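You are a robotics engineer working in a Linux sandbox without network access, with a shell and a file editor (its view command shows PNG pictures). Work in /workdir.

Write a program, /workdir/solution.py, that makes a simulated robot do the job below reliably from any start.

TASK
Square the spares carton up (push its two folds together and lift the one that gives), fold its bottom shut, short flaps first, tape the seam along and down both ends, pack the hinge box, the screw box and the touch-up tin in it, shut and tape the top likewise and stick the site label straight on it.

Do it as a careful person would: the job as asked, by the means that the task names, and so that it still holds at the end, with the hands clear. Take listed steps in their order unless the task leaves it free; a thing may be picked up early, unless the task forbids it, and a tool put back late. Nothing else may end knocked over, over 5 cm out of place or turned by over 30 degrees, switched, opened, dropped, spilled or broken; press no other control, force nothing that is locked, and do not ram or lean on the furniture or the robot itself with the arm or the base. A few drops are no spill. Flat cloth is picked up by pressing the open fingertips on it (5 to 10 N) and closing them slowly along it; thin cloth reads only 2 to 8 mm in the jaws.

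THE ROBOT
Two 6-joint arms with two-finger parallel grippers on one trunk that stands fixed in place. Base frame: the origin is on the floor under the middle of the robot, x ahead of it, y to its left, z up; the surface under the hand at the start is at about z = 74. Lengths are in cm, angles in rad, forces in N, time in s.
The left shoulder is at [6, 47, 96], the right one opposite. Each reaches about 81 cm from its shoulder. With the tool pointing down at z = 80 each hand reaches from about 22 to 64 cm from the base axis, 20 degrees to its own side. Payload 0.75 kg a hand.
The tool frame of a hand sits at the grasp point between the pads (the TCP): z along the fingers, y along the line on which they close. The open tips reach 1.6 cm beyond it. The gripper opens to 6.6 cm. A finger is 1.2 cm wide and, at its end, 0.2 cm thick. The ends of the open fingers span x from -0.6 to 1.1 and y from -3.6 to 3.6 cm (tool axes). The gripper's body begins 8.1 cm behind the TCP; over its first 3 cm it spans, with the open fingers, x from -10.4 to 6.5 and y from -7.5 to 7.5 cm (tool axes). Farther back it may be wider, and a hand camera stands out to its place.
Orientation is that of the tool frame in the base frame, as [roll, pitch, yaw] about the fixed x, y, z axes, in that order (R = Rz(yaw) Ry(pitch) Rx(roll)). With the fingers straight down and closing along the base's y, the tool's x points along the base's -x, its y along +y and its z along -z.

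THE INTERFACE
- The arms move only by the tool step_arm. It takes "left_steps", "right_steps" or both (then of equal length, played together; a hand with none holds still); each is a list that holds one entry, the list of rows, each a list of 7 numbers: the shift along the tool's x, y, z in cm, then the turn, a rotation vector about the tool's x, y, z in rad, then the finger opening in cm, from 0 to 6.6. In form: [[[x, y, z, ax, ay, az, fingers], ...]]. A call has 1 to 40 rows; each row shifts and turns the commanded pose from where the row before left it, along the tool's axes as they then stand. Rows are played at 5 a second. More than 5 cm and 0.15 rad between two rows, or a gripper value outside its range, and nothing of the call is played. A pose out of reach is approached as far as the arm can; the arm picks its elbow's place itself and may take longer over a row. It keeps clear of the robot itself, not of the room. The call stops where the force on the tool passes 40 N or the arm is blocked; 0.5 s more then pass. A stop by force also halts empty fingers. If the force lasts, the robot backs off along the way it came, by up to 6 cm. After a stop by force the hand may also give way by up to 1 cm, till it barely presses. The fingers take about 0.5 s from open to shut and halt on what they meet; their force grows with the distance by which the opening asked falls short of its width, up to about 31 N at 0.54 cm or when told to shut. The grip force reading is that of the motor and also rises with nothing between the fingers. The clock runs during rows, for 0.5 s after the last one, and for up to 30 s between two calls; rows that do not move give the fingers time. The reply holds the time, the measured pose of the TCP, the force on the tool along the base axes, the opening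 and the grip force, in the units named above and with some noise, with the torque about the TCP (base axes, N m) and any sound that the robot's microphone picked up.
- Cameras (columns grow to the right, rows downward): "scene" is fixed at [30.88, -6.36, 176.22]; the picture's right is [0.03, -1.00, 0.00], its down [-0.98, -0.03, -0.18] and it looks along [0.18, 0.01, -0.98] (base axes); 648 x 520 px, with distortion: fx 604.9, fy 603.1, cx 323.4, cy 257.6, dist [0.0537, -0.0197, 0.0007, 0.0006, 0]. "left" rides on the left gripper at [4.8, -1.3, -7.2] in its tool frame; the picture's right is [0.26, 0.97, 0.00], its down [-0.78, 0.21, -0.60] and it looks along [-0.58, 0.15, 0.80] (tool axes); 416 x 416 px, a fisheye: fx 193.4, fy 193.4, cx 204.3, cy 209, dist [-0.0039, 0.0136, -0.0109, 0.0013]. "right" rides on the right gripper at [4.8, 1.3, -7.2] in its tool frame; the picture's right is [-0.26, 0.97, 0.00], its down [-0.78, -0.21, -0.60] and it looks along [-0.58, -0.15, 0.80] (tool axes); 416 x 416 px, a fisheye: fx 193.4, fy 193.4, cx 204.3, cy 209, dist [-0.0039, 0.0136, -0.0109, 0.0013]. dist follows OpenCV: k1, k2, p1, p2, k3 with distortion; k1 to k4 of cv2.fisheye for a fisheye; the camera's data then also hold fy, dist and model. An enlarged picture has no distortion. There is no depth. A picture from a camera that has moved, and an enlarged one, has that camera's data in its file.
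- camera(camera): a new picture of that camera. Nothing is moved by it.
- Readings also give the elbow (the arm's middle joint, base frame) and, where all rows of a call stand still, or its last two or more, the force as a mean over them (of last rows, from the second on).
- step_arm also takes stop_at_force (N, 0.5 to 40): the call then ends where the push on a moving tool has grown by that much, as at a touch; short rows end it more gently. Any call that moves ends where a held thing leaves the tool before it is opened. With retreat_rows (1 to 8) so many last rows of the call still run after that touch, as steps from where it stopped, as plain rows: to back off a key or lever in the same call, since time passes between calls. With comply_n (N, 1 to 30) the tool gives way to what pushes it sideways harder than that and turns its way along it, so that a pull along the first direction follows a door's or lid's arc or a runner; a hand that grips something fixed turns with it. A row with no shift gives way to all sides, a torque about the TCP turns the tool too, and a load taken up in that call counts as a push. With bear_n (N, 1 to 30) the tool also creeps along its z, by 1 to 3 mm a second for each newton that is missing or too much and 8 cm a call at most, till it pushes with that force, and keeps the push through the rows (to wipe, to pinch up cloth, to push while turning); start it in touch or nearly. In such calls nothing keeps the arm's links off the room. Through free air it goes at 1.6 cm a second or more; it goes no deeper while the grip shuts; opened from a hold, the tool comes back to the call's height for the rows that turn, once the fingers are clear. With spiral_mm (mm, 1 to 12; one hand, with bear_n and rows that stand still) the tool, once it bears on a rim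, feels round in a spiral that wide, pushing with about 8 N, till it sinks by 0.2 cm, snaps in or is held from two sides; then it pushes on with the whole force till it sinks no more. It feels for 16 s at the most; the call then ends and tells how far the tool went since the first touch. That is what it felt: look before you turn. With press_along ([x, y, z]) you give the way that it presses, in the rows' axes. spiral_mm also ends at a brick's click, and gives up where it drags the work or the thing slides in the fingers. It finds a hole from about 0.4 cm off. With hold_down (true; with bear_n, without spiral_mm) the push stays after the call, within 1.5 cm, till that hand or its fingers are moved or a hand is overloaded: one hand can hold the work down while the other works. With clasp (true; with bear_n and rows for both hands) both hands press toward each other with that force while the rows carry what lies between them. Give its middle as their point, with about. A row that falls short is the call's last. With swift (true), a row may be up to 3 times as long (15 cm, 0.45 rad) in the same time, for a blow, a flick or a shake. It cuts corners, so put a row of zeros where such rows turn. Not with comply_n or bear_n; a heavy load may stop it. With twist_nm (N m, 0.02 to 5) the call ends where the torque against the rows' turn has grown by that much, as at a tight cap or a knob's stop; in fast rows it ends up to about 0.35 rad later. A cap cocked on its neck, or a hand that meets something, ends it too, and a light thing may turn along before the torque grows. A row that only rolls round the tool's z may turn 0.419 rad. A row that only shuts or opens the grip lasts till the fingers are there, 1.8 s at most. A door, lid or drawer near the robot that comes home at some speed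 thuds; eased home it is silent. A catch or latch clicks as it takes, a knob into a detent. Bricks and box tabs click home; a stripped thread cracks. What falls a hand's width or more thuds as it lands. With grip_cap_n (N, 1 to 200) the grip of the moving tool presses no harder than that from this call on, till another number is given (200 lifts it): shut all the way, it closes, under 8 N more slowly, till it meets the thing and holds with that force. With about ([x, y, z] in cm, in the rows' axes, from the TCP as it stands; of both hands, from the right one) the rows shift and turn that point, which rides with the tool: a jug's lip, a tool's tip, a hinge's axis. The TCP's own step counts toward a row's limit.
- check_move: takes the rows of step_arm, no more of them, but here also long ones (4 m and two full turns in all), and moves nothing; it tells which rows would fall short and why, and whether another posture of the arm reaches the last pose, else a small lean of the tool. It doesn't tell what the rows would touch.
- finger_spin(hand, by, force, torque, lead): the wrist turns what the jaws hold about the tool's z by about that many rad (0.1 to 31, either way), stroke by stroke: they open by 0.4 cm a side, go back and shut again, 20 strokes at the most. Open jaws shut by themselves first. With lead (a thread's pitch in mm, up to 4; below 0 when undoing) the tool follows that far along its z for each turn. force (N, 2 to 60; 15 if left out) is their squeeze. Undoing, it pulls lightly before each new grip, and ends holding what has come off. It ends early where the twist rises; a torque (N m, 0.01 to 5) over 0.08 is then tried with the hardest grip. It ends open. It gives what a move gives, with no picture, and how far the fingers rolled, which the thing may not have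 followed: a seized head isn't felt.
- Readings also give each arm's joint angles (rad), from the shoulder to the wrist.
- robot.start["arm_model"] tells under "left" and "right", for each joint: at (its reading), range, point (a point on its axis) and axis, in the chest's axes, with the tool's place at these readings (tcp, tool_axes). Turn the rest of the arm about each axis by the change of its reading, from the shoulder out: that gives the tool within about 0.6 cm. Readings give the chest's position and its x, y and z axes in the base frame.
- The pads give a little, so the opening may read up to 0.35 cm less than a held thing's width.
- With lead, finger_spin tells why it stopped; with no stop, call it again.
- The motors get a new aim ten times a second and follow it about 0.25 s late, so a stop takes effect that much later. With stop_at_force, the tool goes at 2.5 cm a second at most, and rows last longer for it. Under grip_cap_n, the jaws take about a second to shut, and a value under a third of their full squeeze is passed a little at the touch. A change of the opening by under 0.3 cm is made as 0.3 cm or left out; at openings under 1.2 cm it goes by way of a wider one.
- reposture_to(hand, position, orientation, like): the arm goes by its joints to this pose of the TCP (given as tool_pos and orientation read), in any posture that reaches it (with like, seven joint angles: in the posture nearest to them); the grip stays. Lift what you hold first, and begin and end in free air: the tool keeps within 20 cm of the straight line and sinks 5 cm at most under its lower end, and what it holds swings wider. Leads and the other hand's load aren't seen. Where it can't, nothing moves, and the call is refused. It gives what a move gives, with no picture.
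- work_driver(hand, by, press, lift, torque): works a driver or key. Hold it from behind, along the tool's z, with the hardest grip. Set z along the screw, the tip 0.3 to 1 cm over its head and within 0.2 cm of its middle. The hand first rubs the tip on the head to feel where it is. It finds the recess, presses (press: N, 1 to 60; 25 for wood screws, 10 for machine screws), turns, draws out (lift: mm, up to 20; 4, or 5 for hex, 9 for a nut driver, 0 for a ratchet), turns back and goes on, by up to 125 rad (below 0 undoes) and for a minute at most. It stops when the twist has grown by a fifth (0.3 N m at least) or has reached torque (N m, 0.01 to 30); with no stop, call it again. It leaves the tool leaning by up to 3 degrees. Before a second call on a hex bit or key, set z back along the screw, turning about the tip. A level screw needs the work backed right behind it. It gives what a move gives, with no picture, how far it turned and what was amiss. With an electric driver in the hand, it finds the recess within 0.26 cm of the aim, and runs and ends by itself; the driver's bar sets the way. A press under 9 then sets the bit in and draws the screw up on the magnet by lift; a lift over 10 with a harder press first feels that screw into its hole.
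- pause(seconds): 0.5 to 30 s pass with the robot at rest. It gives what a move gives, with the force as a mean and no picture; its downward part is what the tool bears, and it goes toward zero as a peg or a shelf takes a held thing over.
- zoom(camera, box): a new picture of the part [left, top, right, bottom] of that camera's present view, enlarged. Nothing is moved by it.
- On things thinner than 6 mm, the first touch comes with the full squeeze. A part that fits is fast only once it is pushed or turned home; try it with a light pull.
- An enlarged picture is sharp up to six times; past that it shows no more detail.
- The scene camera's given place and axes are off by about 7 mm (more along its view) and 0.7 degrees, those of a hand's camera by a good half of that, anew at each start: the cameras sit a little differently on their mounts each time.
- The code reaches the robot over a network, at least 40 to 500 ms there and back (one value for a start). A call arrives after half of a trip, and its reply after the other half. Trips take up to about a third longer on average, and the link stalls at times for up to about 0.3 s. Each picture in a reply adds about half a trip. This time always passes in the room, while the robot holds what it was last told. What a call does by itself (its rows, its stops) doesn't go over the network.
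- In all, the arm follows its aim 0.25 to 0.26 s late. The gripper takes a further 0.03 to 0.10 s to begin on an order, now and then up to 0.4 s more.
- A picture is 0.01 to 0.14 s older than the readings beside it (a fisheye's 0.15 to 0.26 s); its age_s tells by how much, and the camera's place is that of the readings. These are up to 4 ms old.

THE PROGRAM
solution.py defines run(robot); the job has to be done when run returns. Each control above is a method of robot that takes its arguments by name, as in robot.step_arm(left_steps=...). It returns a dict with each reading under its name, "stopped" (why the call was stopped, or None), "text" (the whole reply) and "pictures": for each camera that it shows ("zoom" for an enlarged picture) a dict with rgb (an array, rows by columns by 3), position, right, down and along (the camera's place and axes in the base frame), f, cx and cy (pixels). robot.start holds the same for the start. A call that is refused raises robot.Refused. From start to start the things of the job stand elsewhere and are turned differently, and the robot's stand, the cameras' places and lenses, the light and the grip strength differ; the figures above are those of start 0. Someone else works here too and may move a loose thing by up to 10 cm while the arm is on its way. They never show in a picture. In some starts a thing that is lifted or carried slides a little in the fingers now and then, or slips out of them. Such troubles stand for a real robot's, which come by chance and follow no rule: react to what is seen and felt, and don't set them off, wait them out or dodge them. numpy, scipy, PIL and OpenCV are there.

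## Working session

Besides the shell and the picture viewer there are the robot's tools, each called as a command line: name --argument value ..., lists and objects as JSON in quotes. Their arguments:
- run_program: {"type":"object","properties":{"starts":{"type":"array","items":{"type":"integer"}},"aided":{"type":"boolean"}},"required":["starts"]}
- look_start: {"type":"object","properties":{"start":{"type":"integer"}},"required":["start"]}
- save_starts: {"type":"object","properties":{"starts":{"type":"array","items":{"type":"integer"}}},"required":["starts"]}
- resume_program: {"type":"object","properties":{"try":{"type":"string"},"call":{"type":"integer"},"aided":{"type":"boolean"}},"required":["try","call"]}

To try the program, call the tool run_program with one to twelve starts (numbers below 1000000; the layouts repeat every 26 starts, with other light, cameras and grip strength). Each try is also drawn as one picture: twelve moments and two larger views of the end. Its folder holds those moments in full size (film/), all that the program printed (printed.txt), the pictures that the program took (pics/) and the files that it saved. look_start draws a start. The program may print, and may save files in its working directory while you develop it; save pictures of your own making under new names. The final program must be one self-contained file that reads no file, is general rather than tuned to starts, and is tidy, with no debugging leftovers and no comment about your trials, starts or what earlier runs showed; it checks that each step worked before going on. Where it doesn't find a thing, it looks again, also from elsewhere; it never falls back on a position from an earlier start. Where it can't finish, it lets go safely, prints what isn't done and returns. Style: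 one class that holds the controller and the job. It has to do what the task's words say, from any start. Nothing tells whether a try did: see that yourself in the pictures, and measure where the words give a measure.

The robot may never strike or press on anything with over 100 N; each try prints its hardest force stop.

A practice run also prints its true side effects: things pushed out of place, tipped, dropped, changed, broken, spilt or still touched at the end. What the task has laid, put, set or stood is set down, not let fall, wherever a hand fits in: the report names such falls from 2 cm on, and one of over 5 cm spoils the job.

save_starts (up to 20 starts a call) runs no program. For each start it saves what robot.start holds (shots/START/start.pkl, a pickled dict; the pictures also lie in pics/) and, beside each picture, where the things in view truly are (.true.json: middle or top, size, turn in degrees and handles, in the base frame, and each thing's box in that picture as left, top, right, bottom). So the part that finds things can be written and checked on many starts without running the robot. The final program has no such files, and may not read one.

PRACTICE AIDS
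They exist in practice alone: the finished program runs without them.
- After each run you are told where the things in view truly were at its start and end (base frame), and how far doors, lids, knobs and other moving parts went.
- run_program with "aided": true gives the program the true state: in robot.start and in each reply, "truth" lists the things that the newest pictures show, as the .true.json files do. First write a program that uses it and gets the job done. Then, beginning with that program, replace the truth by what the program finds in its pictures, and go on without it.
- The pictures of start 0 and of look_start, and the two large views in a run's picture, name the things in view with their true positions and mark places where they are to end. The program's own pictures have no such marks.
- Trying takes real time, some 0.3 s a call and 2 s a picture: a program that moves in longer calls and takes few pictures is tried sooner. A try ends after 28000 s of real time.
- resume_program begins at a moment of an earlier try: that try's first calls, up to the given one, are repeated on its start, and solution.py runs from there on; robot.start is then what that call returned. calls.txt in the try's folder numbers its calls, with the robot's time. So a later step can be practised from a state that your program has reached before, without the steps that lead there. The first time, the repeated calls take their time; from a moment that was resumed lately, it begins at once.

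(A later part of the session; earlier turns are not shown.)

```bash
cd /workdir/src && cat dev_overlay.py x_job.py st.sh ed.py dry.py dryall.sh mk.py; cd ..; cat sum.sh c.sh tl.sh
```

```text
# ================================================================ development overlay
import os, pickle, sys, time
np.set_printoptions(precision=2, suppress=True, linewidth=220)


def log(*a):
    with open('log.txt', 'a') as f:
        print(*a, file=f)


class Dev(Packer):
    TRACE = ()
    share = []

    def __init__(self, robot, state=None):
        self.calls, self.things, self.stage = 0, {}, ''
        if state:
            self.robot = robot
            self.__dict__.update(pickle.load(open(state, 'rb'))); self.errors['known'] = np.zeros(6); self.heard = []
            self.load = {h: NO_LOAD if not len(l['balls']) else l if l['weight'] else LABEL_LOAD for h, l in self.load.items()}
            self.__dict__.setdefault('planned', {}); self.__dict__.setdefault('rest', dict.fromkeys(HANDS, REST)); self.obstacles.update(STAND)
            self.latest = []; self.__dict__.setdefault('random', np.random.default_rng(0)); self.__dict__.setdefault('possible', ()); self.__dict__.setdefault('in_hand', None); self.__dict__.setdefault('state', [n for n in CARTON if n in self.spots][-1])
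        else:
            super().__init__(robot)
            self.truths(robot.start)
        self.number = -1

    def save(self, name):
        d = {k: v for k, v in self.__dict__.items() if k not in ('robot', 'script', 'latest')}
        d['now'] = {k: v for k, v in self.now.items() if k != 'pictures'}
        pickle.dump(d, open(name + '.pkl', 'wb'))
        log(f'== {name} call {self.calls} t {self.now["time"]:.0f}')

    def truths(self, r):
        for t in r.get('truth', []):
            self.things[t['name'].replace('spares carton ', '')] = dict(t, call=self.calls)

    def where(self):
        f, out = sys._getframe(2), []
        while f:
            if f.f_code.co_name not in ('call', 'move', 'travel', 'grip', 'relax', 'where', 'run', 'look', 'looks', '<listcomp>', 'wrapped', 'play', 'approach', 'withdraw', '<module>', '<lambda>') and 'solution' in f.f_code.co_filename:
                out.append(f'{f.f_code.co_name}:{f.f_lineno}')
            f = f.f_back
        return out[0] if out else ''

    def call(self, name, **k):
        self.calls += 1
        r = super().call(name, **k)
        self.truths(r)
        if name in ('camera', 'zoom'):
            for cam, p in r['pictures'].items():
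                os.makedirs('dump', exist_ok=True)
                pickle.dump(dict(pic=p, src=k['camera'], now={a: v for a, v in self.now.items() if a != 'pictures'}, things=self.things, errors=self.errors,
                                 grey=self.grey, spots=self.spots, where=self.where(), calls=self.calls), open(f'dump/{self.calls:04d}_{k["camera"]}.pkl', 'wb'))
        else:
            extra = [l for l in r['text'].split('\n') if l and not l.startswith(('left_', 'right_', 'time', 'chest', 'left joints', 'right joints', 'stops so far'))]
            if extra:
                log('  NOTE', self.calls, ' | '.join(extra)[:230])
        return r

    def play(self, script, first=0, last=None):
        w = self.why(script)
        if w and w != self.__dict__.get('script'): log('  tight', self.where(), w)
        self.script = w
        super().play(script, first, last)

    def report(self, e):
        import traceback
        log('TROUBLE', e, [(t.name, t.lineno) for t in traceback.extract_tb(e.__traceback__) if t.name not in ('attempt', 'move', 'play')])
        self.call('camera', camera='scene'); self.angles()
        self.mishaps = self.__dict__.get('mishaps', []) + [(self.number, str(e)[:30])]
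        if self.mishaps.count(self.mishaps[-1]) > 2: log('FAILED repeatedly'); raise KeyboardInterrupt

    def confirm(self, colour, points, complaint):
        maps, weights = self.overhead(self.latest, np.array([points]), [colour])
        log('  confirm', colour, ''.join('-' if w < .3 else str(min(9, int(m * 10))) for m, w in zip(maps[colour][0], weights.sum(axis=0)[0])))
        super().confirm(colour, points, complaint)

    def seam(self, view, rim):
        r = super().seam(view, rim); log('  seam', view['camera'], np.round(r, 2)); return r

    def label_error(self, name, place, views):
        self.share = []
        try: e = super().label_error(name, place, views)
        finally: log('  label shares', np.round([s[name] for s in self.share], 2))
        t, c = self.things.get('site label'), self.things.get('inside')
        log('  label', name, e.round(1), 'true yaw', t and c and round(wrap(t['yaw'] + 90 - c['yaw'], 180), 1))
        return e

    def attempt(self, step, check, hands=HANDS, tries=4):
        name = '_'.join([step.func.__name__, step.args[0].split()[0]]) if hasattr(step, 'func') else step.__name__
        if hands != HANDS:
            self.save(f'{self.number}t')
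            return super().attempt(step, check, hands, tries)
        self.number += 1
        if self.number < FIRST: return
        if self.number >= LAST: raise KeyboardInterrupt
        import resource; log(f'#### {self.number} {name} t={self.now["time"]:.0f} cpu={time.process_time():.0f} mem={resource.getrusage(resource.RUSAGE_SELF).ru_maxrss // 1024}')
        try: super().attempt(step, check, hands, tries)
        except Exception as e:
            self.report(e); log('FAILED', name); raise
        self.angles(); self.save(str(self.number + 1))
        if name == 'plan': log(self.edges, self.stations)
        if name == 'put_gun_back' and PEEK: self.peek(self.state)

    def why(b, script, lim=0.6):
        out = {}
        def put(k, v):
            if v < lim: out[k] = min(out.get(k, 9), round(float(v), 1))
        post, _, _ = b.trace(script)
        for h in HANDS:
            q = None; jaw = b.jaw[h]; load = b.load[h]
            for n, st in enumerate(script):
                jaw = st.get('jaws', {}).get(h, jaw); ps = st.get(h, [])
                for T in [ps] if isinstance(ps, np.ndarray) else ps:
                    load = st.get('load', load); T = inv(footing(h, b.errors[h])) @ T
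                    if st.get('free') or q is None:
                        q = post[n] if st.get('free') else b.q[h]; sg = np.sign(q[4])
                    q, r = ik_near(h, T, q); put(f'{h[0]}{n}reach', r + .3); put(f'{h[0]}{n}strength', strength(h, q, load['weight'])); m = q - b.errors[h][:6]; d = np.minimum(m - LIMITS[:, 0], LIMITS[:, 1] - m)
                    put(f'{h[0]}{n}j{d.argmin()+1}', 25 * d.min()); put(f'{h[0]}{n}sing', 4.3 * min(sg * q[4], sg * m[4]))
                    B = b.balls(h, q, jaw, load)
                    for o in FIXED:
                        if o in b.obstacles and not (o == 'gun' and any('load' in s and s['load']['weight'] > 3 for s in script)) and not (o == 'label' and any(s.get('load') is LABEL_LOAD for s in script)): g = gaps(B, b.obstacles[o]); put(f'{h[0]}{n}{o}#{g.argmin()}', g.min() + lim)
        for n, st in enumerate(script):
            if 'passes' in st:
                for o in (*FIXED, *GOODS):
                    if o in b.obstacles: put(f'c{n}{o}', gap(np.column_stack([st['passes'], 0 * st['passes'][:, 0]]), b.obstacles[o]) + lim)
            if 'rests' in st: put(f'rest{n}', st['rests'][:, 0].min() - b.edges[0] + 3.5 + lim)
        return ' '.join(f'{k}={v if k[-1] in "hg" or k[-2] == "j" else round(v - lim, 1)}' for k, v in out.items())

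    def move(self, left=None, right=None, **k):
        try:
            super().move(left, right, **k)
        finally:
            out = [f'[{self.calls}] {self.where()}']
            for h, g in zip(HANDS, (left, right)):
                if g is not None or h in (k.get('jaws') or {}) or h in (k.get('push') or {}):
                    M = self.tool(h)
                    out.append(f"{h[0].upper()} p{M[:3, 3].round(1)} e{(M[:3, 3] - self.aim(h)[:3, 3]).round(1)} F{np.round(self.now[h + '_force'])} w{self.width(h)}")
            if self.load['right']['weight'] > 3 and right is not None:
                st = 'upright' if 'upright' in self.spots else 'inverted'; K = inv(placed(self.spots[st], RIM[st]))
                G = K @ self.tool('right') @ inv(self.grip_on_gun)
                out.append(f"roller {app(G, ROLLER).round(1)} aim {app(K @ self.aim('right') @ inv(self.grip_on_gun), ROLLER).round(1)} s{math.degrees(math.atan2(-G[2, 0], -G[0, 0])):.0f}")
            log(*out)
            with open('fric.txt', 'a') as f:
                for h, g in zip(HANDS, (left, right)):
                    if g is not None:
                        m = self.motors(h); print(h[0], self.where().split(':')[0], self.calls, round(norm(self.push[h]), 1), self.load[h]['weight'], k.get('speed', 18), *m.round(3), *self.trail[h].round(2), *(1000 * (m - ik_near(h, self.sent[h], m)[0])).round(1), file=f)
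        if self.where().split(':')[0] in self.TRACE:
            self.snap()

    def true_spot(self, name):
        T = self.things
        if name in RIM and 'inside' in T:
            t = T['inside']; f = 'bottom' if name == 'inverted' else 'top'
            return np.array([*t['top'][:2], self.spots[name][2] + wrap(t['yaw'] - self.spots[name][2], 180), T['left wall']['now']]
                            + [T.get(f'{w} {f} flap', {}).get('now', np.nan) for w in ('left', 'right', 'front', 'back')])
        k, dy = {'flat': ('spares carton', 90), 'lying': ('spares carton', 90), 'hinge box': ('hinge box', 0), 'screw box': ('screw box', 90), 'tin': ('touch-up tin', 0),
                 'gun': ('red tape gun', 0), 'label': ('site label', 90)}.get(name, (None, 0))
        if k in T:
            return np.array([*T[k]['centre'][:2], wrap(T[k]['yaw'] + dy)] + ([T['left wall']['now']] if name == 'lying' else []), float)

    def fit(self, views, spots, reaches, calibrate=False):
        r = super().fit(views, spots, reaches, calibrate)
        if not isinstance(self.share, list): self.share = []
        self.share.append(r[1])
        return r

    def find(self, name, views, *a, **k):
        self.share = []
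        ok = super().find(name, views, *a, **k); t = self.true_spot(name)
        log(f'  find {name} {"" if ok else "FAILED"} share {np.round([s[name] for s in self.share], 2)} {self.spots[name].round(1)} true {None if t is None else t.round(1)}')
        return ok

    def identify(self):
        self.share = []
        state = super().identify(); t = self.true_spot(state)
        log('  identify', state, [(k, round(v, 2)) for s in self.share for k, v in s.items()], self.spots[state].round(1), 'true', None if t is None else t.round(1))
        return state

    def stage_(self, name, *a):
        log(f'#### {name} {a} t={self.now["time"]:.0f} cpu={time.process_time():.0f}')
        getattr(self, name)(*a)
        self.angles(); self.save('_'.join([name, *[x.split()[0] for x in a if isinstance(x, str)]]))

    def snap(self, size=56):
        p = self.robot.start['pictures']['scene'] if 'scene0' not in self.__dict__ else self.scene0
        t = self.things['inside']['top']
        d = np.array([t[0], t[1], 86]) - p['position']; z = d @ p['along']
        u, v, r = p['cx'] + p['f'] * (d @ p['right']) / z, p['cy'] + p['f'] * (d @ p['down']) / z, size / 2 * p['f'] / z
        self.call('zoom', camera='scene', box=[int(b) for b in (max(0, u - r * 1.24), max(0, v - r), min(647, u + r * 1.24), min(519, v + r))])
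        self.angles()

    def angles(self):
        ab = lambda n: ''.join(w[0] for w in n.split())
        new = {n: t for n, t in self.things.items() if t['call'] == self.calls}
        s = ' '.join(f"{ab(n)}={t['now']:.0f}" for n, t in sorted(new.items(), key=lambda x: x[0].split()[::-1]) if 'now' in t)
        for n, t in new.items():
            if n in ('spares carton', 'inside'):
                s += f" | {n[:6]} {t.get('centre', t.get('top'))} y{t.get('yaw')} t{t.get('tilt')}"
        log('       T', s)


    def check_grip(self):
        self.share = []
        super().check_grip(); G = inv(self.grip_on_gun @ inv(gun_grip()))
        log('  slip', np.round([s['slip'] for s in self.share], 2), 'roller', app(G, ROLLER) - ROLLER, 'swing', round(math.degrees(math.atan2(G[0, 2], G[0, 0])), 1))
        if 'red tape gun' in self.things: self.gun_truth()

    def gun_truth(self):
        g = self.things['red tape gun']; G = inv(self.tool('right') @ inv(self.grip_on_gun))
        a, h = app(G, np.add(g['centre'], [.45, .45, 0])), app(G, np.add(g['handles'][0], [.45, .45, 0]))
        log(f"  gun in hand (age {self.calls - g['call']}): centre {(a - [0, 0, 2.9]).round(1)} handle {(h - [-9.3, -1.7, 2.9]).round(1)} pivot {math.degrees(math.atan2((h - a)[2], (a - h)[0])):.1f}")

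    def true_roller(self):
        self.call('camera', camera='scene'); g = self.things['red tape gun']; t = self.true_spot(self.state)
        c, h = np.array(g['centre']), np.array(g['handles'][0]); x = unit(c - h); z = (self.tool('right') @ inv(self.grip_on_gun))[:3, 2]
        R = axes(z - x * (z @ x), x) @ Rz(-math.degrees(math.atan2(1.7, 9.3))); G = inv(placed(t, RIM[self.state])) @ pose(c, R)
        log(f"     TRUE roller {app(G, ROLLER - [0, 0, 2.9]).round(1)} s{math.degrees(math.atan2(-G[2, 0], -G[0, 0])):.0f} carton {t[:4]} age {self.calls - g['call']}")

    def peek(self, state):
        K = placed(self.spots[state], RIM[state])
        for hand, T in (('left', pose(app(K, [23, -3, 6]), Rz(-35) @ DOWN)), ('right', pose(app(K, [-23, 3, 5]), Ry(-35) @ Rz(150) @ DOWN))):
            try: self.travel(hand, T, 6.6); self.look(hand); self.withdraw(hand)
            except RuntimeError as e: log('peek', e)

REPLAN, PEEK = False, True


def run(robot):
    import traceback
    b = Dev(robot, STATE)
    if STATE and FIRST > 1 and REPLAN: b.plan(); log(b.stations)
    if STATE and STATE.endswith('t.pkl') and STATE[-6].isdigit(): b.fold_longs = lambda: b.__dict__.pop('fold_longs')
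    try:
        b.work()
    except KeyboardInterrupt:
        pass
    except Exception as e:
        log('FAILED', repr(e), [(t.name, t.lineno) for t in traceback.extract_tb(e.__traceback__)][1:])


STATE, FIRST, LAST = None, 0, 99
#!/bin/bash
# st.sh RUN_DIR|- STATE_NAME FIRST LAST : build the dev program resuming from a saved state
cd /workdir/src; s=None; [ "$1" != - ] && s="'/workdir/runs/$1/$2.pkl'" && grep "^== $2 " ../runs/$1/log.txt
sed -i "s|^STATE, FIRST, LAST = .*|STATE, FIRST, LAST = $s, $3, $4|" x_job.py; python3 mk.py x_job.py
def sub(f,a,b,n=1):
    f='/workdir/src/'+f; s=open(f).read(); assert s.count(a)>=1,(f,a)
    if n==1: assert s.count(a)==1,(f,a,s.count(a))
    open(f,'w').write(s.replace(a,b))
def swap(f,start,end,new):
    """replace from the text start up to (not including) the text end"""
    f='/workdir/src/'+f; s=open(f).read(); i=s.index(start); j=s.index(end,i+1) if end else len(s); open(f,'w').write(s[:i]+new+s[j:])
"""Whole job on a stand-in robot with perception stubbed: python3 dry.py LAYOUTS (uses ../solution.py dev build)."""
import sys,os,pickle,time,traceback,numpy as np
sys.path.insert(0,'/workdir/src'); import fake
LAY=pickle.load(open('/workdir/layouts.pkl','rb'))
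src=compile(open('/workdir/solution.py').read(),'solution.py','exec')
for i in map(int,sys.argv[1:]):
    os.makedirs(f'/tmp/dry/{i}',exist_ok=True); os.chdir(f'/tmp/dry/{i}')
    if os.path.exists('log.txt'): os.remove('log.txt')
    G={'__name__':'solution'}; exec(src,G); Dev=G['Dev']; G['STIFFNESS']=G['STIFFNESS']*1e4; G['TRAIL_UP']=G['TRAIL_UP']*0; G['TRAIL_DOWN']=G['TRAIL_DOWN']*0
    class Dry(Dev):
        def survey(s):
            sp,(f,l)=LAY[i]
            f=20.7 if i in (16,19) else 35.7 if i in (12,13,24) else 30.7 if i in (0,20,25) else 25.7
            if i==1: l=48
            s.edges=(f,l)
            for n,v in sp.items(): s.note(n,v)
            s.withdraw()
        def check_grip(s): pass
        def look(s,c): return {'camera':c}
        def seam(s,*a): return (0,0,0)
        def find(s,n,*a,**k): s.note(n,s.spots[n]); return True
        def seek(s,n,*a,**k): return (1 if n==s.state else 0), s.spots[n]
        def call(s,name,**k):
            r=Dev.call(s,name,**k); s.heard+=['rip','snap']; return r
        def width(s,h):
            if s.jaw[h]>0: return s.jaw[h]
            f=sys._getframe(1)
            if f.f_code.co_name=='check_width': return G['GOODS'][f.f_locals['name']][1]
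            return 2.2 if f.f_code.co_name=='take_gun' or s.load[h]['weight'] else 0.25
        def confirm(s,*a): pass
        def shows(s,*a): return 0
        def label_error(s,*a): return np.zeros(3)
    if os.path.exists('/workdir/src/dry_extra.py'): exec(open('/workdir/src/dry_extra.py').read())
    G['Dev']=Dry; G['STATE'],G['FIRST'],G['LAST'],G['PEEK']=None,0,99,False; G['print']=lambda *a,**k: print(*a,**k) if k else None
    f=fake.Fake(G,pickle.load(open(f'/workdir/shots/{i}/start.pkl','rb'))); t=time.time()
    G['run'](f)
    bad=[l.strip()[:230] for l in open('log.txt') if l.startswith(('FAILED','TROUBLE','  tight'))]
    bad=list(dict.fromkeys(bad))
    print(i,round(f.t),'s cpu',round(time.time()-t),*['\n    '+x for x in bad],flush=True)
#!/bin/bash
cd /workdir/src; export OMP_NUM_THREADS=1; a=(); b=(); n=0
for i in ${@:-$(seq 0 25)}; do ((n++%2)) && b+=($i) || a+=($i); done
timeout 560 python3 dry.py ${a[@]} >/tmp/o1 2>&1 & timeout 560 python3 dry.py ${b[@]} >/tmp/o2 2>&1; wait; cat /tmp/o1 /tmp/o2 | cut -c1-${W:-220}
"""mk.py [x_file]: no argument builds the final program; with one, the development build."""
import sys,glob,os
os.chdir(os.path.dirname(os.path.abspath(__file__)))
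fs=sorted(glob.glob('[1-8]*.py'))+(['dev_overlay.py',sys.argv[1]] if len(sys.argv)>1 else ['90_run.py'])
src=''.join(open(f).read() for f in fs)
compile(src,'solution.py','exec'); open('/workdir/solution.py','w').write(src)
#!/bin/bash
# sum.sh RUN [pattern] : troubles per start
for d in /workdir/runs/$1_start*; do echo "=== $(basename $d) $(grep -c . $d/log.txt) lines, $(grep '^####' $d/log.txt | tail -1)"
awk '/^####/{st=$2" "$3} /TROUBLE|FAILED/{print NR": ["st"] "$0}' $d/log.txt | sed -e "s/(the readings are from after the stop); the commanded pose is now the measured one//" -e "s/a move ended early: //" -e "s/the force on the tool passed its limit at//" -e "s/[()']//g" -e "s/TROUBLE//" | cut -c1-${W:-190} | head -${N:-8}; done
#!/bin/bash
# c.sh RUN_START FROM,TO [width]: compact log
sed -n $2p /workdir/runs/${1/_/_start}/log.txt | sed -e 's/  */ /g' -e 's/\[ /[/g' -e 's/\.\([] ]\)/\1/g' -e 's/ \]/]/g' -e 's/:[0-9]* / /' | cut -c1-${3:-170}; echo
#!/bin/bash
# tl.sh RUN_DIR FROM,TO : compact tape log
sed -n $2p /workdir/runs/$1/log.txt | sed -e 's/  */ /g' -e 's/\[ /[/g' -e 's/ *NOTE [0-9]* .*heard:/   heard/' -e 's/ e\[[^]]*\]//' -e 's/:[0-9]* R p\[[^]]*\]//' -e 's/\.\([] ]\)/\1/g' -e 's/ roller//' | awk '/^ *heard/{h=$0; next} {print $0 h; h=""}' | grep -v "^ T" | cut -c1-150
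```

```bash
cd /workdir && ./c.sh 097_75 170,225 210
```

```text
 find flat share [0.05 0.91] [46.3 -20.4 -44.2] true [52.2 -27.4 -36]
[203] bring_flat L p[44.4 -5.7 81.2] e[-0.3 -0.2 -0.2] F[-9 11 0] w0.0
[204] bring_flat R p[32.9 -31.6 81.9] e[0.2 -0.1 0.1] F[1 0 2] w0.0
 find flat share [0.85] [46.3 -20.4 -44.4] true [52.2 -27.4 -36]
[208] bring_flat L p[44.7 -5.6 76.4] e[-0 -0 -0] F[-6 8 18] w0.0 R p[32.8 -31.5 76.9] e[0.1 -0 0.1] F[-0 -0 16] w0.0
[209] bring_flat L p[33.4 -9.5 76.4] e[1.3 0.7 -0.1] F[2 7 13] w0.0 R p[42.3 -36.7 77] e[0.2 0.3 0.2] F[-8 0 18] w0.0
[210] bring_flat L p[32 -10.3 81.8] e[-0.1 -0.1 0.4] F[-0 0 -4] w0.0 R p[42.5 -36.8 82.1] e[0.5 0.2 0.3] F[0 0 -3] w0.0
[211] bring_flat L p[31.1 41.6 110.3] e[-0.3 0.2 -0.7] F[3 -1 2] w0.0
[212] bring_flat R p[31.3 -41.4 111] e[0.3 0.1 -0.1] F[1 -1 -3] w0.0
TROUBLE the flat carton does not follow the hands [('square_up', 1838), ('lever', 1815), ('bring_flat', 1807)]
 T bbf=0 fbf=-0 lbf=0 btf=0 bw=178 | inside [40.0, -20.1, 82.9] y-90.0 tNone
[214] let_go L p[31.1 41.5 110.7] e[-0.3 0.1 -0.2] F[-2 0 -5] w0.0 R p[31 -41.5 111.2] e[-0 0 0.1] F[1 -1 -3] w0.0
[215] let_go L p[31 41.5 110.7] e[-0.4 0.1 -0.2] F[-3 1 -5] w3.01 R p[30.9 -41.5 111.2] e[-0.1 0 0.1] F[0 1 -3] w3.01
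[216] let_go L p[30.9 41.5 116.9] e[0 0.1 0.1] F[-3 1 -6] w3.01
[217] let_go L p[31.4 41.5 111.2] e[0 0.1 0.3] F[4 -0 3] w3.01
[218] let_go R p[30.3 -41.6 117] e[-0.1 -0 0] F[-3 1 -4] w3.01
[219] let_go R p[30.9 -41.5 111] e[-0.1 -0 -0.1] F[3 1 3] w3.01
 identify flat [('flat', np.float64(1.0))] [44.5 -19.5 0.5] true [52.2 -27.4 -36]
 find flat share [1] [44.5 -19.5 0.5] true [52.2 -27.4 -36]
[224] lever L p[43 -6 81.1] e[0 -0.1 -0.7] F[3 -5 2] w3.99
[225] lever R p[43 -47.4 82.8] e[-0.2 0.2 0.2] F[1 -0 2] w6.61
 find flat share [0.98] [44.5 -19.5 0.5] true [52.2 -27.4 -36]
[229] lever L p[42.6 -5.4 76.2] e[-0.3 0.5 -0.5] F[-6 6 2] w3.99 R p[43.3 -47.5 77.4] e[0.1 0 -0.1] F[-0 1 2] w6.61
[230] lever L p[43 -5.8 75.5] e[0.1 0.2 -0.2] F[-10 12 16] w3.92 R p[43.1 -47.7 76.6] e[-0.1 -0.1 0.1] F[-2 -0 24] w6.51
[231] lever R p[43.3 -46.7 78.6] e[0 -0 0.1] F[4 -1 -3] w6.61
[232] lever R p[43.3 -46.3 77.7] e[0 0.2 -0] F[-0 -0 2] w6.61
[233] lever R p[43.3 -45.6 77.4] e[0.1 -0.2 -0.2] F[2 -1 2] w6.61
[234] lever L p[42.9 -5.8 75.6] e[0 0.1 -0.2] F[1 8 17] w3.88 R p[43.2 -45.3 77.4] e[-0.1 0 -0.2] F[1 -14 2] w6.61
[235] lever L p[43 -5.8 75.6] e[0.1 0.1 -0.2] F[-9 18 15] w4.03 R p[43.3 -42.8 87] e[0.1 -0 0.2] F[0 -5 -3] w6.61
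[236] transform L p[43.1 -6.3 76] e[0.2 -0.2 0.2] F[-10 16 1] w3.99 R p[43.2 -41.1 89.4] e[0 -0.1 0.4] F[-0 -5 -2] w6.61
[237] transform L p[43.1 -11 75.7] e[0.1 -0.2 0.1] F[2 3 0] w3.99 R p[43.2 -43.6 91.6] e[0 -0 0.3] F[0 -3 0] w6.61
[238] transform L p[43 -10.9 75.4] e[0.1 -0.1 -0.2] F[3 -2 7] w3.99 R p[43.3 -34.6 94.6] e[0.2 -0.1 0.3] F[3 -2 1] w6.61
[239] transform L p[43 -10.8 75.4] e[0.1 0 -0.2] F[-7 7 3] w3.99 R p[43.4 -34.6 94.6] e[0.2 -0 0.3] F[4 -1 0] w6.61
[240] transform L p[42.9 6.1 95.2] e[0.1 0.4 0.5] F[6 -7 -1] w3.99
[241] transform L p[42.8 6.2 95.2] e[0 0.4 0.5] F[7 -5 -2] w3.99 R p[43.2 -23.2 88.2] e[0.2 -0.9 -0.7] F[-5 -1 2] w6.61
[242] transform L p[42.8 6.2 95.2] e[0 0.4 0.5] F[6 -6 -1] w3.99 R p[42.8 -33.8 94] e[-0.4 0.1 -0.3] F[6 0 -2] w6.61
[243] transform R p[43.2 -43.8 99.1] e[-0 -0.3 -0] F[1 1 -3] w6.61
[244] transform R p[43.2 -44.3 97.8] e[-0 -0.2 0.1] F[0 0 -4] w3.99
[245] transform L p[30.8 42 110.4] e[-0.6 0.6 -0.5] F[4 -0 2] w3.99
[246] transform R p[31 -41.8 110.9] e[-0.1 -0.2 -0.2] F[4 0 3] w3.99
 identify lying [('flat', np.float64(0.24)), ('flat', np.float64(0.5)), ('lying', np.float64(0.09)), ('lying', np.float64(0.38)), ('lying', np.float64(0.87)), ('lying', np.float64(0.75)), ('lying', np.float64(0
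TROUBLE the carton did not stay open [('square_up', 1845)]
 T bbf=0 rbf=0 btf=0 bw=162 | inside [38.5, -14.4, 82.8] y-103.0 tNone
[250] let_go L p[31.1 41.5 110.7] e[-0.4 0.1 -0.2] F[-3 1 -4] w3.99 R p[30.9 -41.7 110.9] e[-0.1 -0.1 -0.2] F[3 1 2] w3.99
[251] let_go L p[31.1 41.5 110.7] e[-0.3 0.1 -0.2] F[-4 1 -4] w5.0 R p[30.9 -41.6 110.9] e[-0.1 -0.1 -0.2] F[3 1 -0] w5.0
[252] let_go L p[30.9 41.5 116.9] e[0 0 0] F[-3 0 -5] w5.0
[253] let_go L p[31.6 41.3 110.8] e[0.1 -0 -0.1] F[4 0 4] w5.0
[254] let_go R p[30.4 -41.7 117.1] e[-0 -0 0] F[-3 -0 -4] w5.0
[255] let_go R p[31 -41.6 111.1] e[0 -0 0] F[4 0 2] w5.0
 identify lying [('lying', np.float64(0.87)), ('lying', np.float64(0.87)), ('lying', np.float64(0.8)), ('lying', np.float64(0.54))] [42.7 -14.8 -12.3 17.5] true [52.2 -27.4 -36 18.2]
TROUBLE there is no room for the hands by the half open carton [('square_up', 1842), ('approach', 1606), ('script', 1833)]
 T bbf=0 rbf=0 btf=0 bw=162 | inside [38.5, -14.4, 82.8] y-103.0 tNone
FAILED square_up
[259] let_go L p[31.4 41.4 110.8] e[-0 -0 -0.1] F[0 0 -1] w5.0 R p[30.9 -41.6 111.1] e[-0.1 -0 0] F[-2 1 -0] w5.0
[260] let_go L p[31.4 41.4 110.8] e[-0 0 -0.1] F[1 0 -0] w5.98 R p[30.9 -41.6 111.1] e[-0.1 -0 0] F[-2 -0 -2] w5.98
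[261] let_go L p[30.8 41.5 116.9] e[-0.1 0.1 0] F[-3 0 -4] w5.98
```

```bash
cd /workdir && for d in runs/097_start* runs/096_start* runs/095_start*; do echo "== $d"; grep -A12 "transform:.* L p.* R p" $d/log.txt | grep -m1 "identify" | sed -e 's/\[(.*)\]//' ; grep -B3 -m1 "lever:.* L p.* R p" $d/log.txt | grep "find flat" | tail -1 | cut -c1-70; grep -o "'square': array([^)]*)" $d/log.txt; done; ls runs/097_start75 runs/097_start75/film; cat runs/097_start75/calls.txt | sed -n 236,243p | cut -c1-100
```

```text
== runs/097_start38
  identify lying  [ 44.8 -13.4   4.7  75. ] true [ 45.2 -13.    5.   74.8]
  find flat  share [1.] [ 44.4 -13.9   5.3] true [ 44.8 -13.6   6. ]
'square': array([ 44.22, -14.7 ,   4.22,  -0.11])
== runs/097_start52
  identify lying  [ 45.8 -11.7  -1.1  74.3] true [ 45.6 -12.1  -1.   73.8]
  find flat  share [0.98] [ 45.8 -12.   -0.5] true [ 45.5 -12.6  -1. ]
'square': array([ 45.26, -12.33,  -0.58,   1.91])
== runs/097_start57
  identify lying  [ 44.1 -17.9   5.5  75.7] true [ 44.3 -17.6   6.   75.3]
  find flat  share [0.98] [ 44.  -16.1   4.9] true [ 44.2 -16.    5. ]
'square': array([ 44.77, -13.06,   5.77,   6.39])
== runs/097_start68
  identify lying  [ 44.5 -10.3  -0.7  75.9] true [ 44.4 -10.4  -1.   75.8]
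  find flat  share [0.95] [ 44.1 -10.   -0.3] true [ 44.  -10.3   0. ]
'square': array([ 44.11, -10.54,  -1.34,   6.95])
== runs/097_start71
  identify lying  [ 42.6 -14.9  -3.8  75.3] true [ 42.1 -14.8  -4.   74.9]
  find flat  share [1.] [ 42.3 -14.9  -3.5] true [ 42. -15.  -3.]
'square': array([ 42.78, -15.64,  -3.12,   8.28])
== runs/097_start73
  identify lying  [ 44.5 -14.4  -0.8  74.4] true [ 44.2 -14.3  -1.   74. ]
  find flat  share [0.93] [ 44.3 -14.6  -0.2] true [ 43.9 -14.6   0. ]
'square': array([ 43.81, -14.88,  -0.6 ,   4.48])
== runs/097_start75
  identify lying  [ 42.7 -14.8 -12.3  17.5] true [ 52.2 -27.4 -36.   18.2]
  find flat  share [0.98] [ 44.5 -19.5   0.5] true [ 52.2 -27.4 -36. ]
'square': array([ 43.67, -19.62,   2.15,   5.9 ])
== runs/097_start89
  identify lying  [ 43.9 -13.    1.4  74.9] true [ 43.3 -13.1   1.   74.6]
  find flat  share [1.] [ 44.  -12.9   2. ] true [ 43.3 -12.6  -2. ]
'square': array([ 44.04, -13.79,   2.31,   0.76])
== runs/096_start31
'square': array([ 44.51, -13.53,   3.63,   9.09])
== runs/096_start35
'square': array([44.68,  0.43, 15.58,  8.58])
== runs/096_start38
'square': array([ 44.22, -14.72,   4.23,  -0.11])
== runs/096_start42
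'square': array([ 44.71, -10.9 ,  -2.87,   6.39])
== runs/095_start28
  identify lying  [ 43.6   4.7 -13.2  37.9] true [ 35.9 -10.1   8.   37.3]
  find flat  share [0.97] [44.  -2.9 -2.8] true [ 35.9 -10.1   8. ]
'square': array([44.04, -2.99, -3.28, 11.3 ])
== runs/095_start31
  find flat  share [1.] [ 44.5 -13.4   3.8] true [ 44.7 -13.3   4. ]
'square': array([ 44.55, -13.39,   3.64,   9.71])
== runs/095_start34
  identify lying  [44.9 -4.2 -0.7 70.5] true [45.  -4.1  0.  70.1]
  find flat  share [1.] [43.  -5.1  1.3] true [47.8 -4.2 -6. ]
'square': array([42.67, -5.29,  1.68,  8.11])
== runs/095_start35
  find flat  share [1.] [44.4 -0.1 15.5] true [ 43.4  -3.6 -16. ]
'square': array([44.7 ,  0.37, 15.35,  8.24])
== runs/095_start38
  identify lying  [ 44.6 -12.7   5.   73.9] true [ 45.  -12.3   5.   73.7]
  find flat  share [1.] [ 44.3 -14.8   4.8] true [ 44.6 -14.5   5. ]
'square': array([ 44.22, -14.7 ,   4.22,  -0.11])
== runs/095_start41
  identify lying  [ 46.9   3.8 -21.1  37.8] true [ 47.    3.4 -22.   37.6]
  find flat  share [1.] [45.7 -2.3 -6.3] true [45.7 -2.8 -7. ]
'square': array([45.75, -2.32, -6.93,  6.28])
== runs/095_start42
  identify lying  [47.9 -9.3 -4.3 70.5] true [47.5 -9.5 -5.  69.9]
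  find flat  share [0.99] [ 44.3 -10.3  -2.3] true [ 43.9 -10.7  -2. ]
'square': array([ 44.64, -10.94,  -2.93,   6.4 ])
== runs/095_start45
  identify lying  [ 44.8 -12.8   4.7  70.7] true [ 44.2 -12.6   5.   70.6]
  find flat  share [1.] [ 43.4 -13.7   5.8] true [ 42.9 -13.5   6. ]
'square': array([ 43.38, -13.94,   6.35,   6.66])
== runs/095_start47
  identify lying  [ 44.3  -8.1 -13.8  43.6] true [ 45.  -16.5   0.   43.3]
  find flat  share [1.] [ 44.3 -14.   -1.2] true [ 45.  -16.5   0. ]
'square': array([ 44.04, -14.1 ,  -1.67,   5.47])
== runs/095_start49
  identify lying  [ 43.4 -14.6 -10.   51. ] true [ 43.7 -14.9 -10.   50.2]
  find flat  share [1.] [ 44.8 -19.5   1.5] true [ 44.9 -20.    1. ]
'square': array([ 43.91, -19.66,   3.7 ,   5.9 ])
== runs/095_start63
  identify lying  [ 43.2 -11.6   0.8  70.1] true [ 42.5 -11.8   1.   70.3]
  find flat  share [1.] [ 43.1 -13.3   2.1] true [ 42.5 -13.4   2. ]
'square': array([ 43.79, -13.68,   1.45,   0.64])
== runs/095_start70
  identify lying  [ 47.3   3.9 -16.8  36.8] true [45.1 -9.1 -7.  36.7]
  find flat  share [1.] [45.7 -9.4 -6.9] true [45.1 -9.1 -7. ]
'square': array([45.66, -9.47, -6.47,  1.  ])
runs/097_start75:
1.pkl
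2.pkl
3.pkl
calls.txt
dump
film
film.png
fric.txt
log.txt
pics
printed.txt
solution.py

runs/097_start75/film:
00_0s.png
01_51s.png
02_100s.png
03_173s.png
04_234s.png
05_280s.png
06_334s.png
07_370s.png
08_405s.png
09_441s.png
10_493s.png
11_514s.png
236 457.6 s step_arm
237 459.3 s step_arm
238 462.0 s step_arm
239 463.5 s step_arm
240 465.8 s step_arm
241 469.3 s step_arm
242 472.4 s step_arm
243 475.0 s step_arm
```

```bash
cd /workdir && for s in 38 52 57 68 71 73 89; do echo == $s; n=$(grep -n -m1 "transform:" runs/097_start$s/log.txt | cut -d: -f1); ./c.sh 097_$s $((n-1)),$((n+6)) 200 | sed -e 's/L p.* R p/R p/' | grep -v "^$" | grep "R p"; done
```

```text
== 38
[229] lever R p[45.1 -37 87.1] e[0 0.3 0.3] F[1 -4 -4] w6.59
[230] transform R p[45 -35.4 89.4] e[0.1 0.1 0.3] F[0 -6 -1] w6.59
[231] transform R p[44.8 -34 91.8] e[0.1 0.2 0.6] F[0 -4 1] w6.59
[232] transform R p[43.8 -24.8 94.5] e[-0.1 0.3 0.2] F[-5 -3 8] w6.54
[233] transform R p[43.9 -24.7 94.5] e[-0 0.4 0.2] F[-4 -3 7] w6.54
[235] transform R p[43.7 -13.6 89.6] e[1 -0.8 0.6] F[-7 -6 17] w6.51
[236] transform R p[43.6 -24.1 94.4] e[-0.2 0.4 0.1] F[6 2 2] w6.57
== 52
[178] lever R p[44.1 -35 87] e[0.1 0.3 0.2] F[-1 -4 -3] w6.6
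[179] transform R p[44.2 -33.6 89.4] e[0.2 -0 0.3] F[0 -5 -2] w6.6
[180] transform R p[44.2 -33 91.7] e[0.1 0.1 0.5] F[-1 -5 0] w6.6
[181] transform R p[44.1 -23.6 94.6] e[-0 0.5 0.3] F[-5 -2 8] w6.54
[182] transform R p[44.1 -23.5 94.6] e[-0 0.6 0.3] F[-5 -2 9] w6.54
[184] transform R p[45.6 -12.8 89.7] e[1.3 -1 0.7] F[-6 -8 17] w6.54
[185] transform R p[43.9 -23.1 94.5] e[-0.2 0.4 0.2] F[5 3 4] w6.57
== 57
[128] lever R p[44.7 -39.3 87.1] e[0.2 0.2 0.3] F[1 -5 -4] w6.61
[129] transform R p[44.5 -37.6 89.4] e[0.2 0.1 0.3] F[1 -5 -2] w6.61
[130] transform R p[44.3 -35.4 91.5] e[0.2 -0 0.3] F[1 -4 1] w6.61
[131] transform R p[43.5 -26 94.5] e[0.1 0.3 0.2] F[-3 -3 8] w6.54
[132] transform R p[43.5 -25.8 94.5] e[0.1 0.4 0.2] F[-3 -3 10] w6.51
[134] transform R p[43.5 -15.1 89.6] e[1.1 -1.1 0.7] F[-6 -8 19] w6.51
[135] transform R p[42.9 -25.2 94.4] e[-0.4 0.5 0.1] F[5 2 5] w6.54
== 68
[135] lever R p[42.3 -33.1 86.9] e[-0.1 0.2 0.1] F[0 -4 -4] w6.6
[136] transform R p[42.5 -31.5 89.2] e[-0 -0 0.1] F[0 -6 -2] w6.6
[137] transform R p[42.2 -36.1 91.4] e[-0.2 0 0.2] F[2 -6 4] w6.6
[138] transform R p[42.7 -26.7 94.6] e[0.2 0.4 0.3] F[-2 -3 10] w6.54
[139] transform R p[42.7 -26.6 94.6] e[0.1 0.4 0.3] F[-3 -2 11] w6.51
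[141] transform R p[43.5 -15.5 89.7] e[0.9 -0.8 0.8] F[-7 -8 20] w6.54
[142] transform R p[42.1 -25.8 94.5] e[-0.5 0.7 0.2] F[4 3 6] w6.54
== 71
[194] lever R p[39.8 -37.9 87.2] e[0.3 0.2 0.4] F[0 -4 -4] w6.59
[195] transform R p[39.9 -36.3 89.4] e[0.3 0 0.3] F[0 -5 -2] w6.59
[196] transform R p[39.7 -37.8 91.6] e[0.3 0.1 0.4] F[0 -4 2] w6.59
[197] transform R p[40.2 -28.8 94.6] e[0.2 0.1 0.3] F[-1 -3 8] w6.53
[198] transform R p[40.2 -28.6 94.6] e[0.2 0.2 0.3] F[-3 -3 6] w6.51
[200] transform R p[41.4 -17.1 89.7] e[0.6 -0.5 0.7] F[-8 -6 18] w6.48
== 73
[142] lever R p[42.9 -37.7 87.2] e[0.3 0.2 0.4] F[-1 -4 -3] w6.59
[143] transform R p[43 -36 89.5] e[0.3 0.2 0.5] F[0 -4 -1] w6.59
[144] transform R p[42.9 -38.4 91.7] e[0.2 0.3 0.5] F[-1 -5 0] w6.59
[145] transform R p[42.8 -29.5 94.5] e[0.1 0.1 0.2] F[-4 -3 6] w6.57
[146] transform R p[42.8 -29.3 94.5] e[0.1 0.3 0.2] F[-4 -3 6] w6.57
[148] transform R p[43.5 -18 89.6] e[0.7 -0.7 0.6] F[-8 -7 16] w6.51
[149] transform R p[42.5 -28.6 94.4] e[-0.2 0.5 0.1] F[5 1 1] w6.57
== 89
[205] lever R p[43.5 -36 87.2] e[0.3 0.2 0.5] F[0 -4 -5] w6.6
[206] transform R p[43.5 -34.4 89.6] e[0.3 0 0.5] F[2 -5 -2] w6.6
[207] transform R p[43.5 -37.9 91.8] e[0.2 0.2 0.5] F[0 -3 0] w6.6
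[208] transform R p[43.2 -28.7 94.7] e[0.2 0.3 0.4] F[-3 -2 8] w6.54
[209] transform R p[43.2 -28.5 94.7] e[0.2 0.4 0.4] F[-3 -2 7] w6.54
[211] transform R p[43.8 -17.7 89.8] e[1.2 -1 0.8] F[-6 -7 17] w6.54
[212] transform R p[42.8 -28 94.5] e[-0.2 0.4 0.2] F[5 2 2] w6.56
```

```bash
cd /workdir && ./c.sh 097_52 462,512 150 | grep -v "^ T\|tight"; ls runs/097_start52/dump | awk -F_ '$1>470 && $1<520' | tr '\n' ' '
```

```text
[455] carry L p[47.8 3.6 90.8] e[0.1 0.2 -0.2] F[-2 2 2] w3.56 R p[30.2 -4.5 90.6] e[-0 -0 -0.4] F[-2 -2 0] w3.53
[456] carry L p[48 7.1 95.7] e[0.3 0.3 -0.1] F[7 -6 -1] w3.56 R p[30.1 -5.6 96.8] e[-0.1 -0.1 -0] F[-1 1 -3] w3.53
[457] review L p[31.7 42.6 110.5] e[0.4 0.4 -0.3] F[4 -1 2] w3.56
[458] review R p[30.8 -42.3 111.2] e[-0.3 -0.1 -0.2] F[4 1 3] w3.53
 find upright share [0.98] [39 -0.3 89.6 92.1 3.2 0.1 -0.9 5.5] true [38.9 -1 89 87.7 -1.3 1.4 -1.4 4.4]
[460] pick L p[47.2 30.8 85.3] e[-0.3 -0.1 -0.1] F[1 -1 3] w6.6
[461] pick L p[47.4 30.8 81.1] e[-0.1 -0.1 0.2] F[1 -1 3] w6.6
 find hinge box share [0.66 0.66] [46.4 30.8 0.1] true [46.6 30.4 0]
[463] pick L p[47.4 30.9 80.7] e[-0.1 0.1 -0.2] F[-3 1 1] w6.6
[464] pick L p[47.7 30.8 76.6] e[0.2 0 0.2] F[1 -1 2] w6.6
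[465] pick L p[47.7 30.9 76.5] e[0.2 0.1 0.1] F[0 -0 4] w5.12
 NOTE 466 stopped in row 5 (left hand) the held thing left the tool; the commanded pose is now the measured one
[466] pick L p[48 30.7 85.1] e[0 0 0] F[2 -1 -0] w3.19
TROUBLE a move ended early stopped in row 5 (left hand): the held thing left the tool; the commanded pose is now the measured one [('pack', 1932), ('p
[468] let_go L p[48.2 30.5 85.5] e[0.2 -0.2 0.4] F[3 -1 -4] w0.03 R p[30.8 -42.5 111.1] e[-0 -0.2 -0.1] F[4 -0 4] w3.53
[469] let_go L p[48.2 30.5 85.5] e[0.2 -0.2 0.5] F[2 -2 -3] w3.01 R p[30.8 -42.5 111.1] e[-0 -0.2 -0.1] F[3 0 1] w4.53
[470] let_go L p[46.8 30.7 90.9] e[-0.1 -0 0] F[2 0 -4] w3.01
[471] let_go L p[31.1 42.4 110.8] e[-0.2 0.2 0] F[1 -1 -2] w3.01
[472] let_go R p[30.2 -42.5 117] e[-0 -0.1 -0.2] F[-2 -0 -4] w4.53
[473] let_go R p[31.2 -42.4 111.3] e[0.1 -0.2 -0] F[4 1 3] w4.53
 find hinge box share [0.97] [46.6 30.6 -0.6] true [46.7 30.1 -1]
 identify upright [('upright', np.float64(0.98))] [38.9 -0.3 89.7 91.7 3 -0.1 -0.2 4.8] true [38.9 -1 89 87.7 -1.3 1.4 -1.4 4.4]
[476] pick L p[47.6 30.9 85] e[-0.1 0.3 -0.4] F[-2 1 3] w6.6
[477] pick L p[48 30.4 81.1] e[0.2 -0.1 0.2] F[2 -1 2] w6.6
 find hinge box share [0.68 0.68] [46.6 30.5 -0.9] true [46.7 30.1 -1]
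[479] pick L p[47.7 30.4 80.9] e[-0 -0.1 -0] F[1 -1 1] w6.6
[480] pick L p[47.7 30.5 76.5] e[0 0 0.1] F[0 -0 3] w6.6
[481] pick L p[47.7 30.5 76.4] e[-0 0 -0] F[-0 -0 6] w5.08
[482] pick L p[47.9 30.4 84.5] e[0.2 -0.1 0.1] F[0 0 -7] w5.08
[483] pack L p[40.3 -0.5 97] e[0 -0.2 -0.4] F[3 -4 1] w5.08
 find upright share [0.98] [38.8 -0.3 89.9 91.2 3 -0 0.2 4.3] true [38.9 -1 89 87.7 -1.3 1.4 -1.4 4.4]
[485] put L p[41.1 -6.9 81.5] e[0.9 0.1 1.5] F[-4 8 10] w5.08
[486] put L p[42.3 -7 81.2] e[2.1 0 3.2] F[-3 8 19] w5.08
[487] put L p[42.5 -7 81.3] e[2.2 -0 3.3] F[-1 7 19] w6.29
[488] put L p[40.5 0.1 97.7] e[0.2 0.4 0.3] F[-4 8 -2] w6.29
== 10 call 488 t 1057
#### 10 pack_screw t=1057 cpu=51 mem=218
[489] pick L p[61.1 28.9 85.3] e[0.3 0.2 -0.1] F[1 -1 2] w6.6
[490] pick L p[60.8 29 80.7] e[-0 0.3 -0.2] F[1 -0 1] w6.6
 find screw box share [0.38 0.43] [58.4 28.3 180.4] true [60.6 28.1 0]
[492] pick L p[31 42 110.8] e[-0.3 -0.2 -0] F[4 -1 2] w6.6
 find screw box share [0.96] [60.4 28.7 0.4] true [60.6 28.1 0]
[495] pick L p[61.2 28.7 85.6] e[0.4 -0 0.2] F[-6 3 1] w6.6
[496] pick L p[60.7 28.8 81] e[-0.1 0.1 0.1] F[0 -1 2] w6.6
[497] pick L p[60.6 28.8 76.1] e[-0.2 0.1 -0.3] F[-3 1 2] w6.6
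[498] pick L p[60.7 28.7 76.1] e[-0.1 0 -0.3] F[-3 1 2] w4.71
[499] pick L p[60.8 28.5 84.6] e[-0 -0.2 0.2] F[1 -0 -4] w4.71
[500] pack L p[40.3 0.1 97] e[0 0.4 -0.1] F[-6 11 -4] w4.71
 find upright share [0.86] [38.9 -0.3 89.8 91.4 3.2 -0.2 0 7.4] true [38.9 -1 89 87.7 -1.3 1.4 -1.3 7.1]

0474_scene.pkl 0475_scene.pkl 0478_left.pkl 0484_scene.pkl 0491_left.pkl 0493_left.pkl 0494_scene.pkl 0501_scene.pkl 0508_left.pkl 0514_scene.pkl 
```

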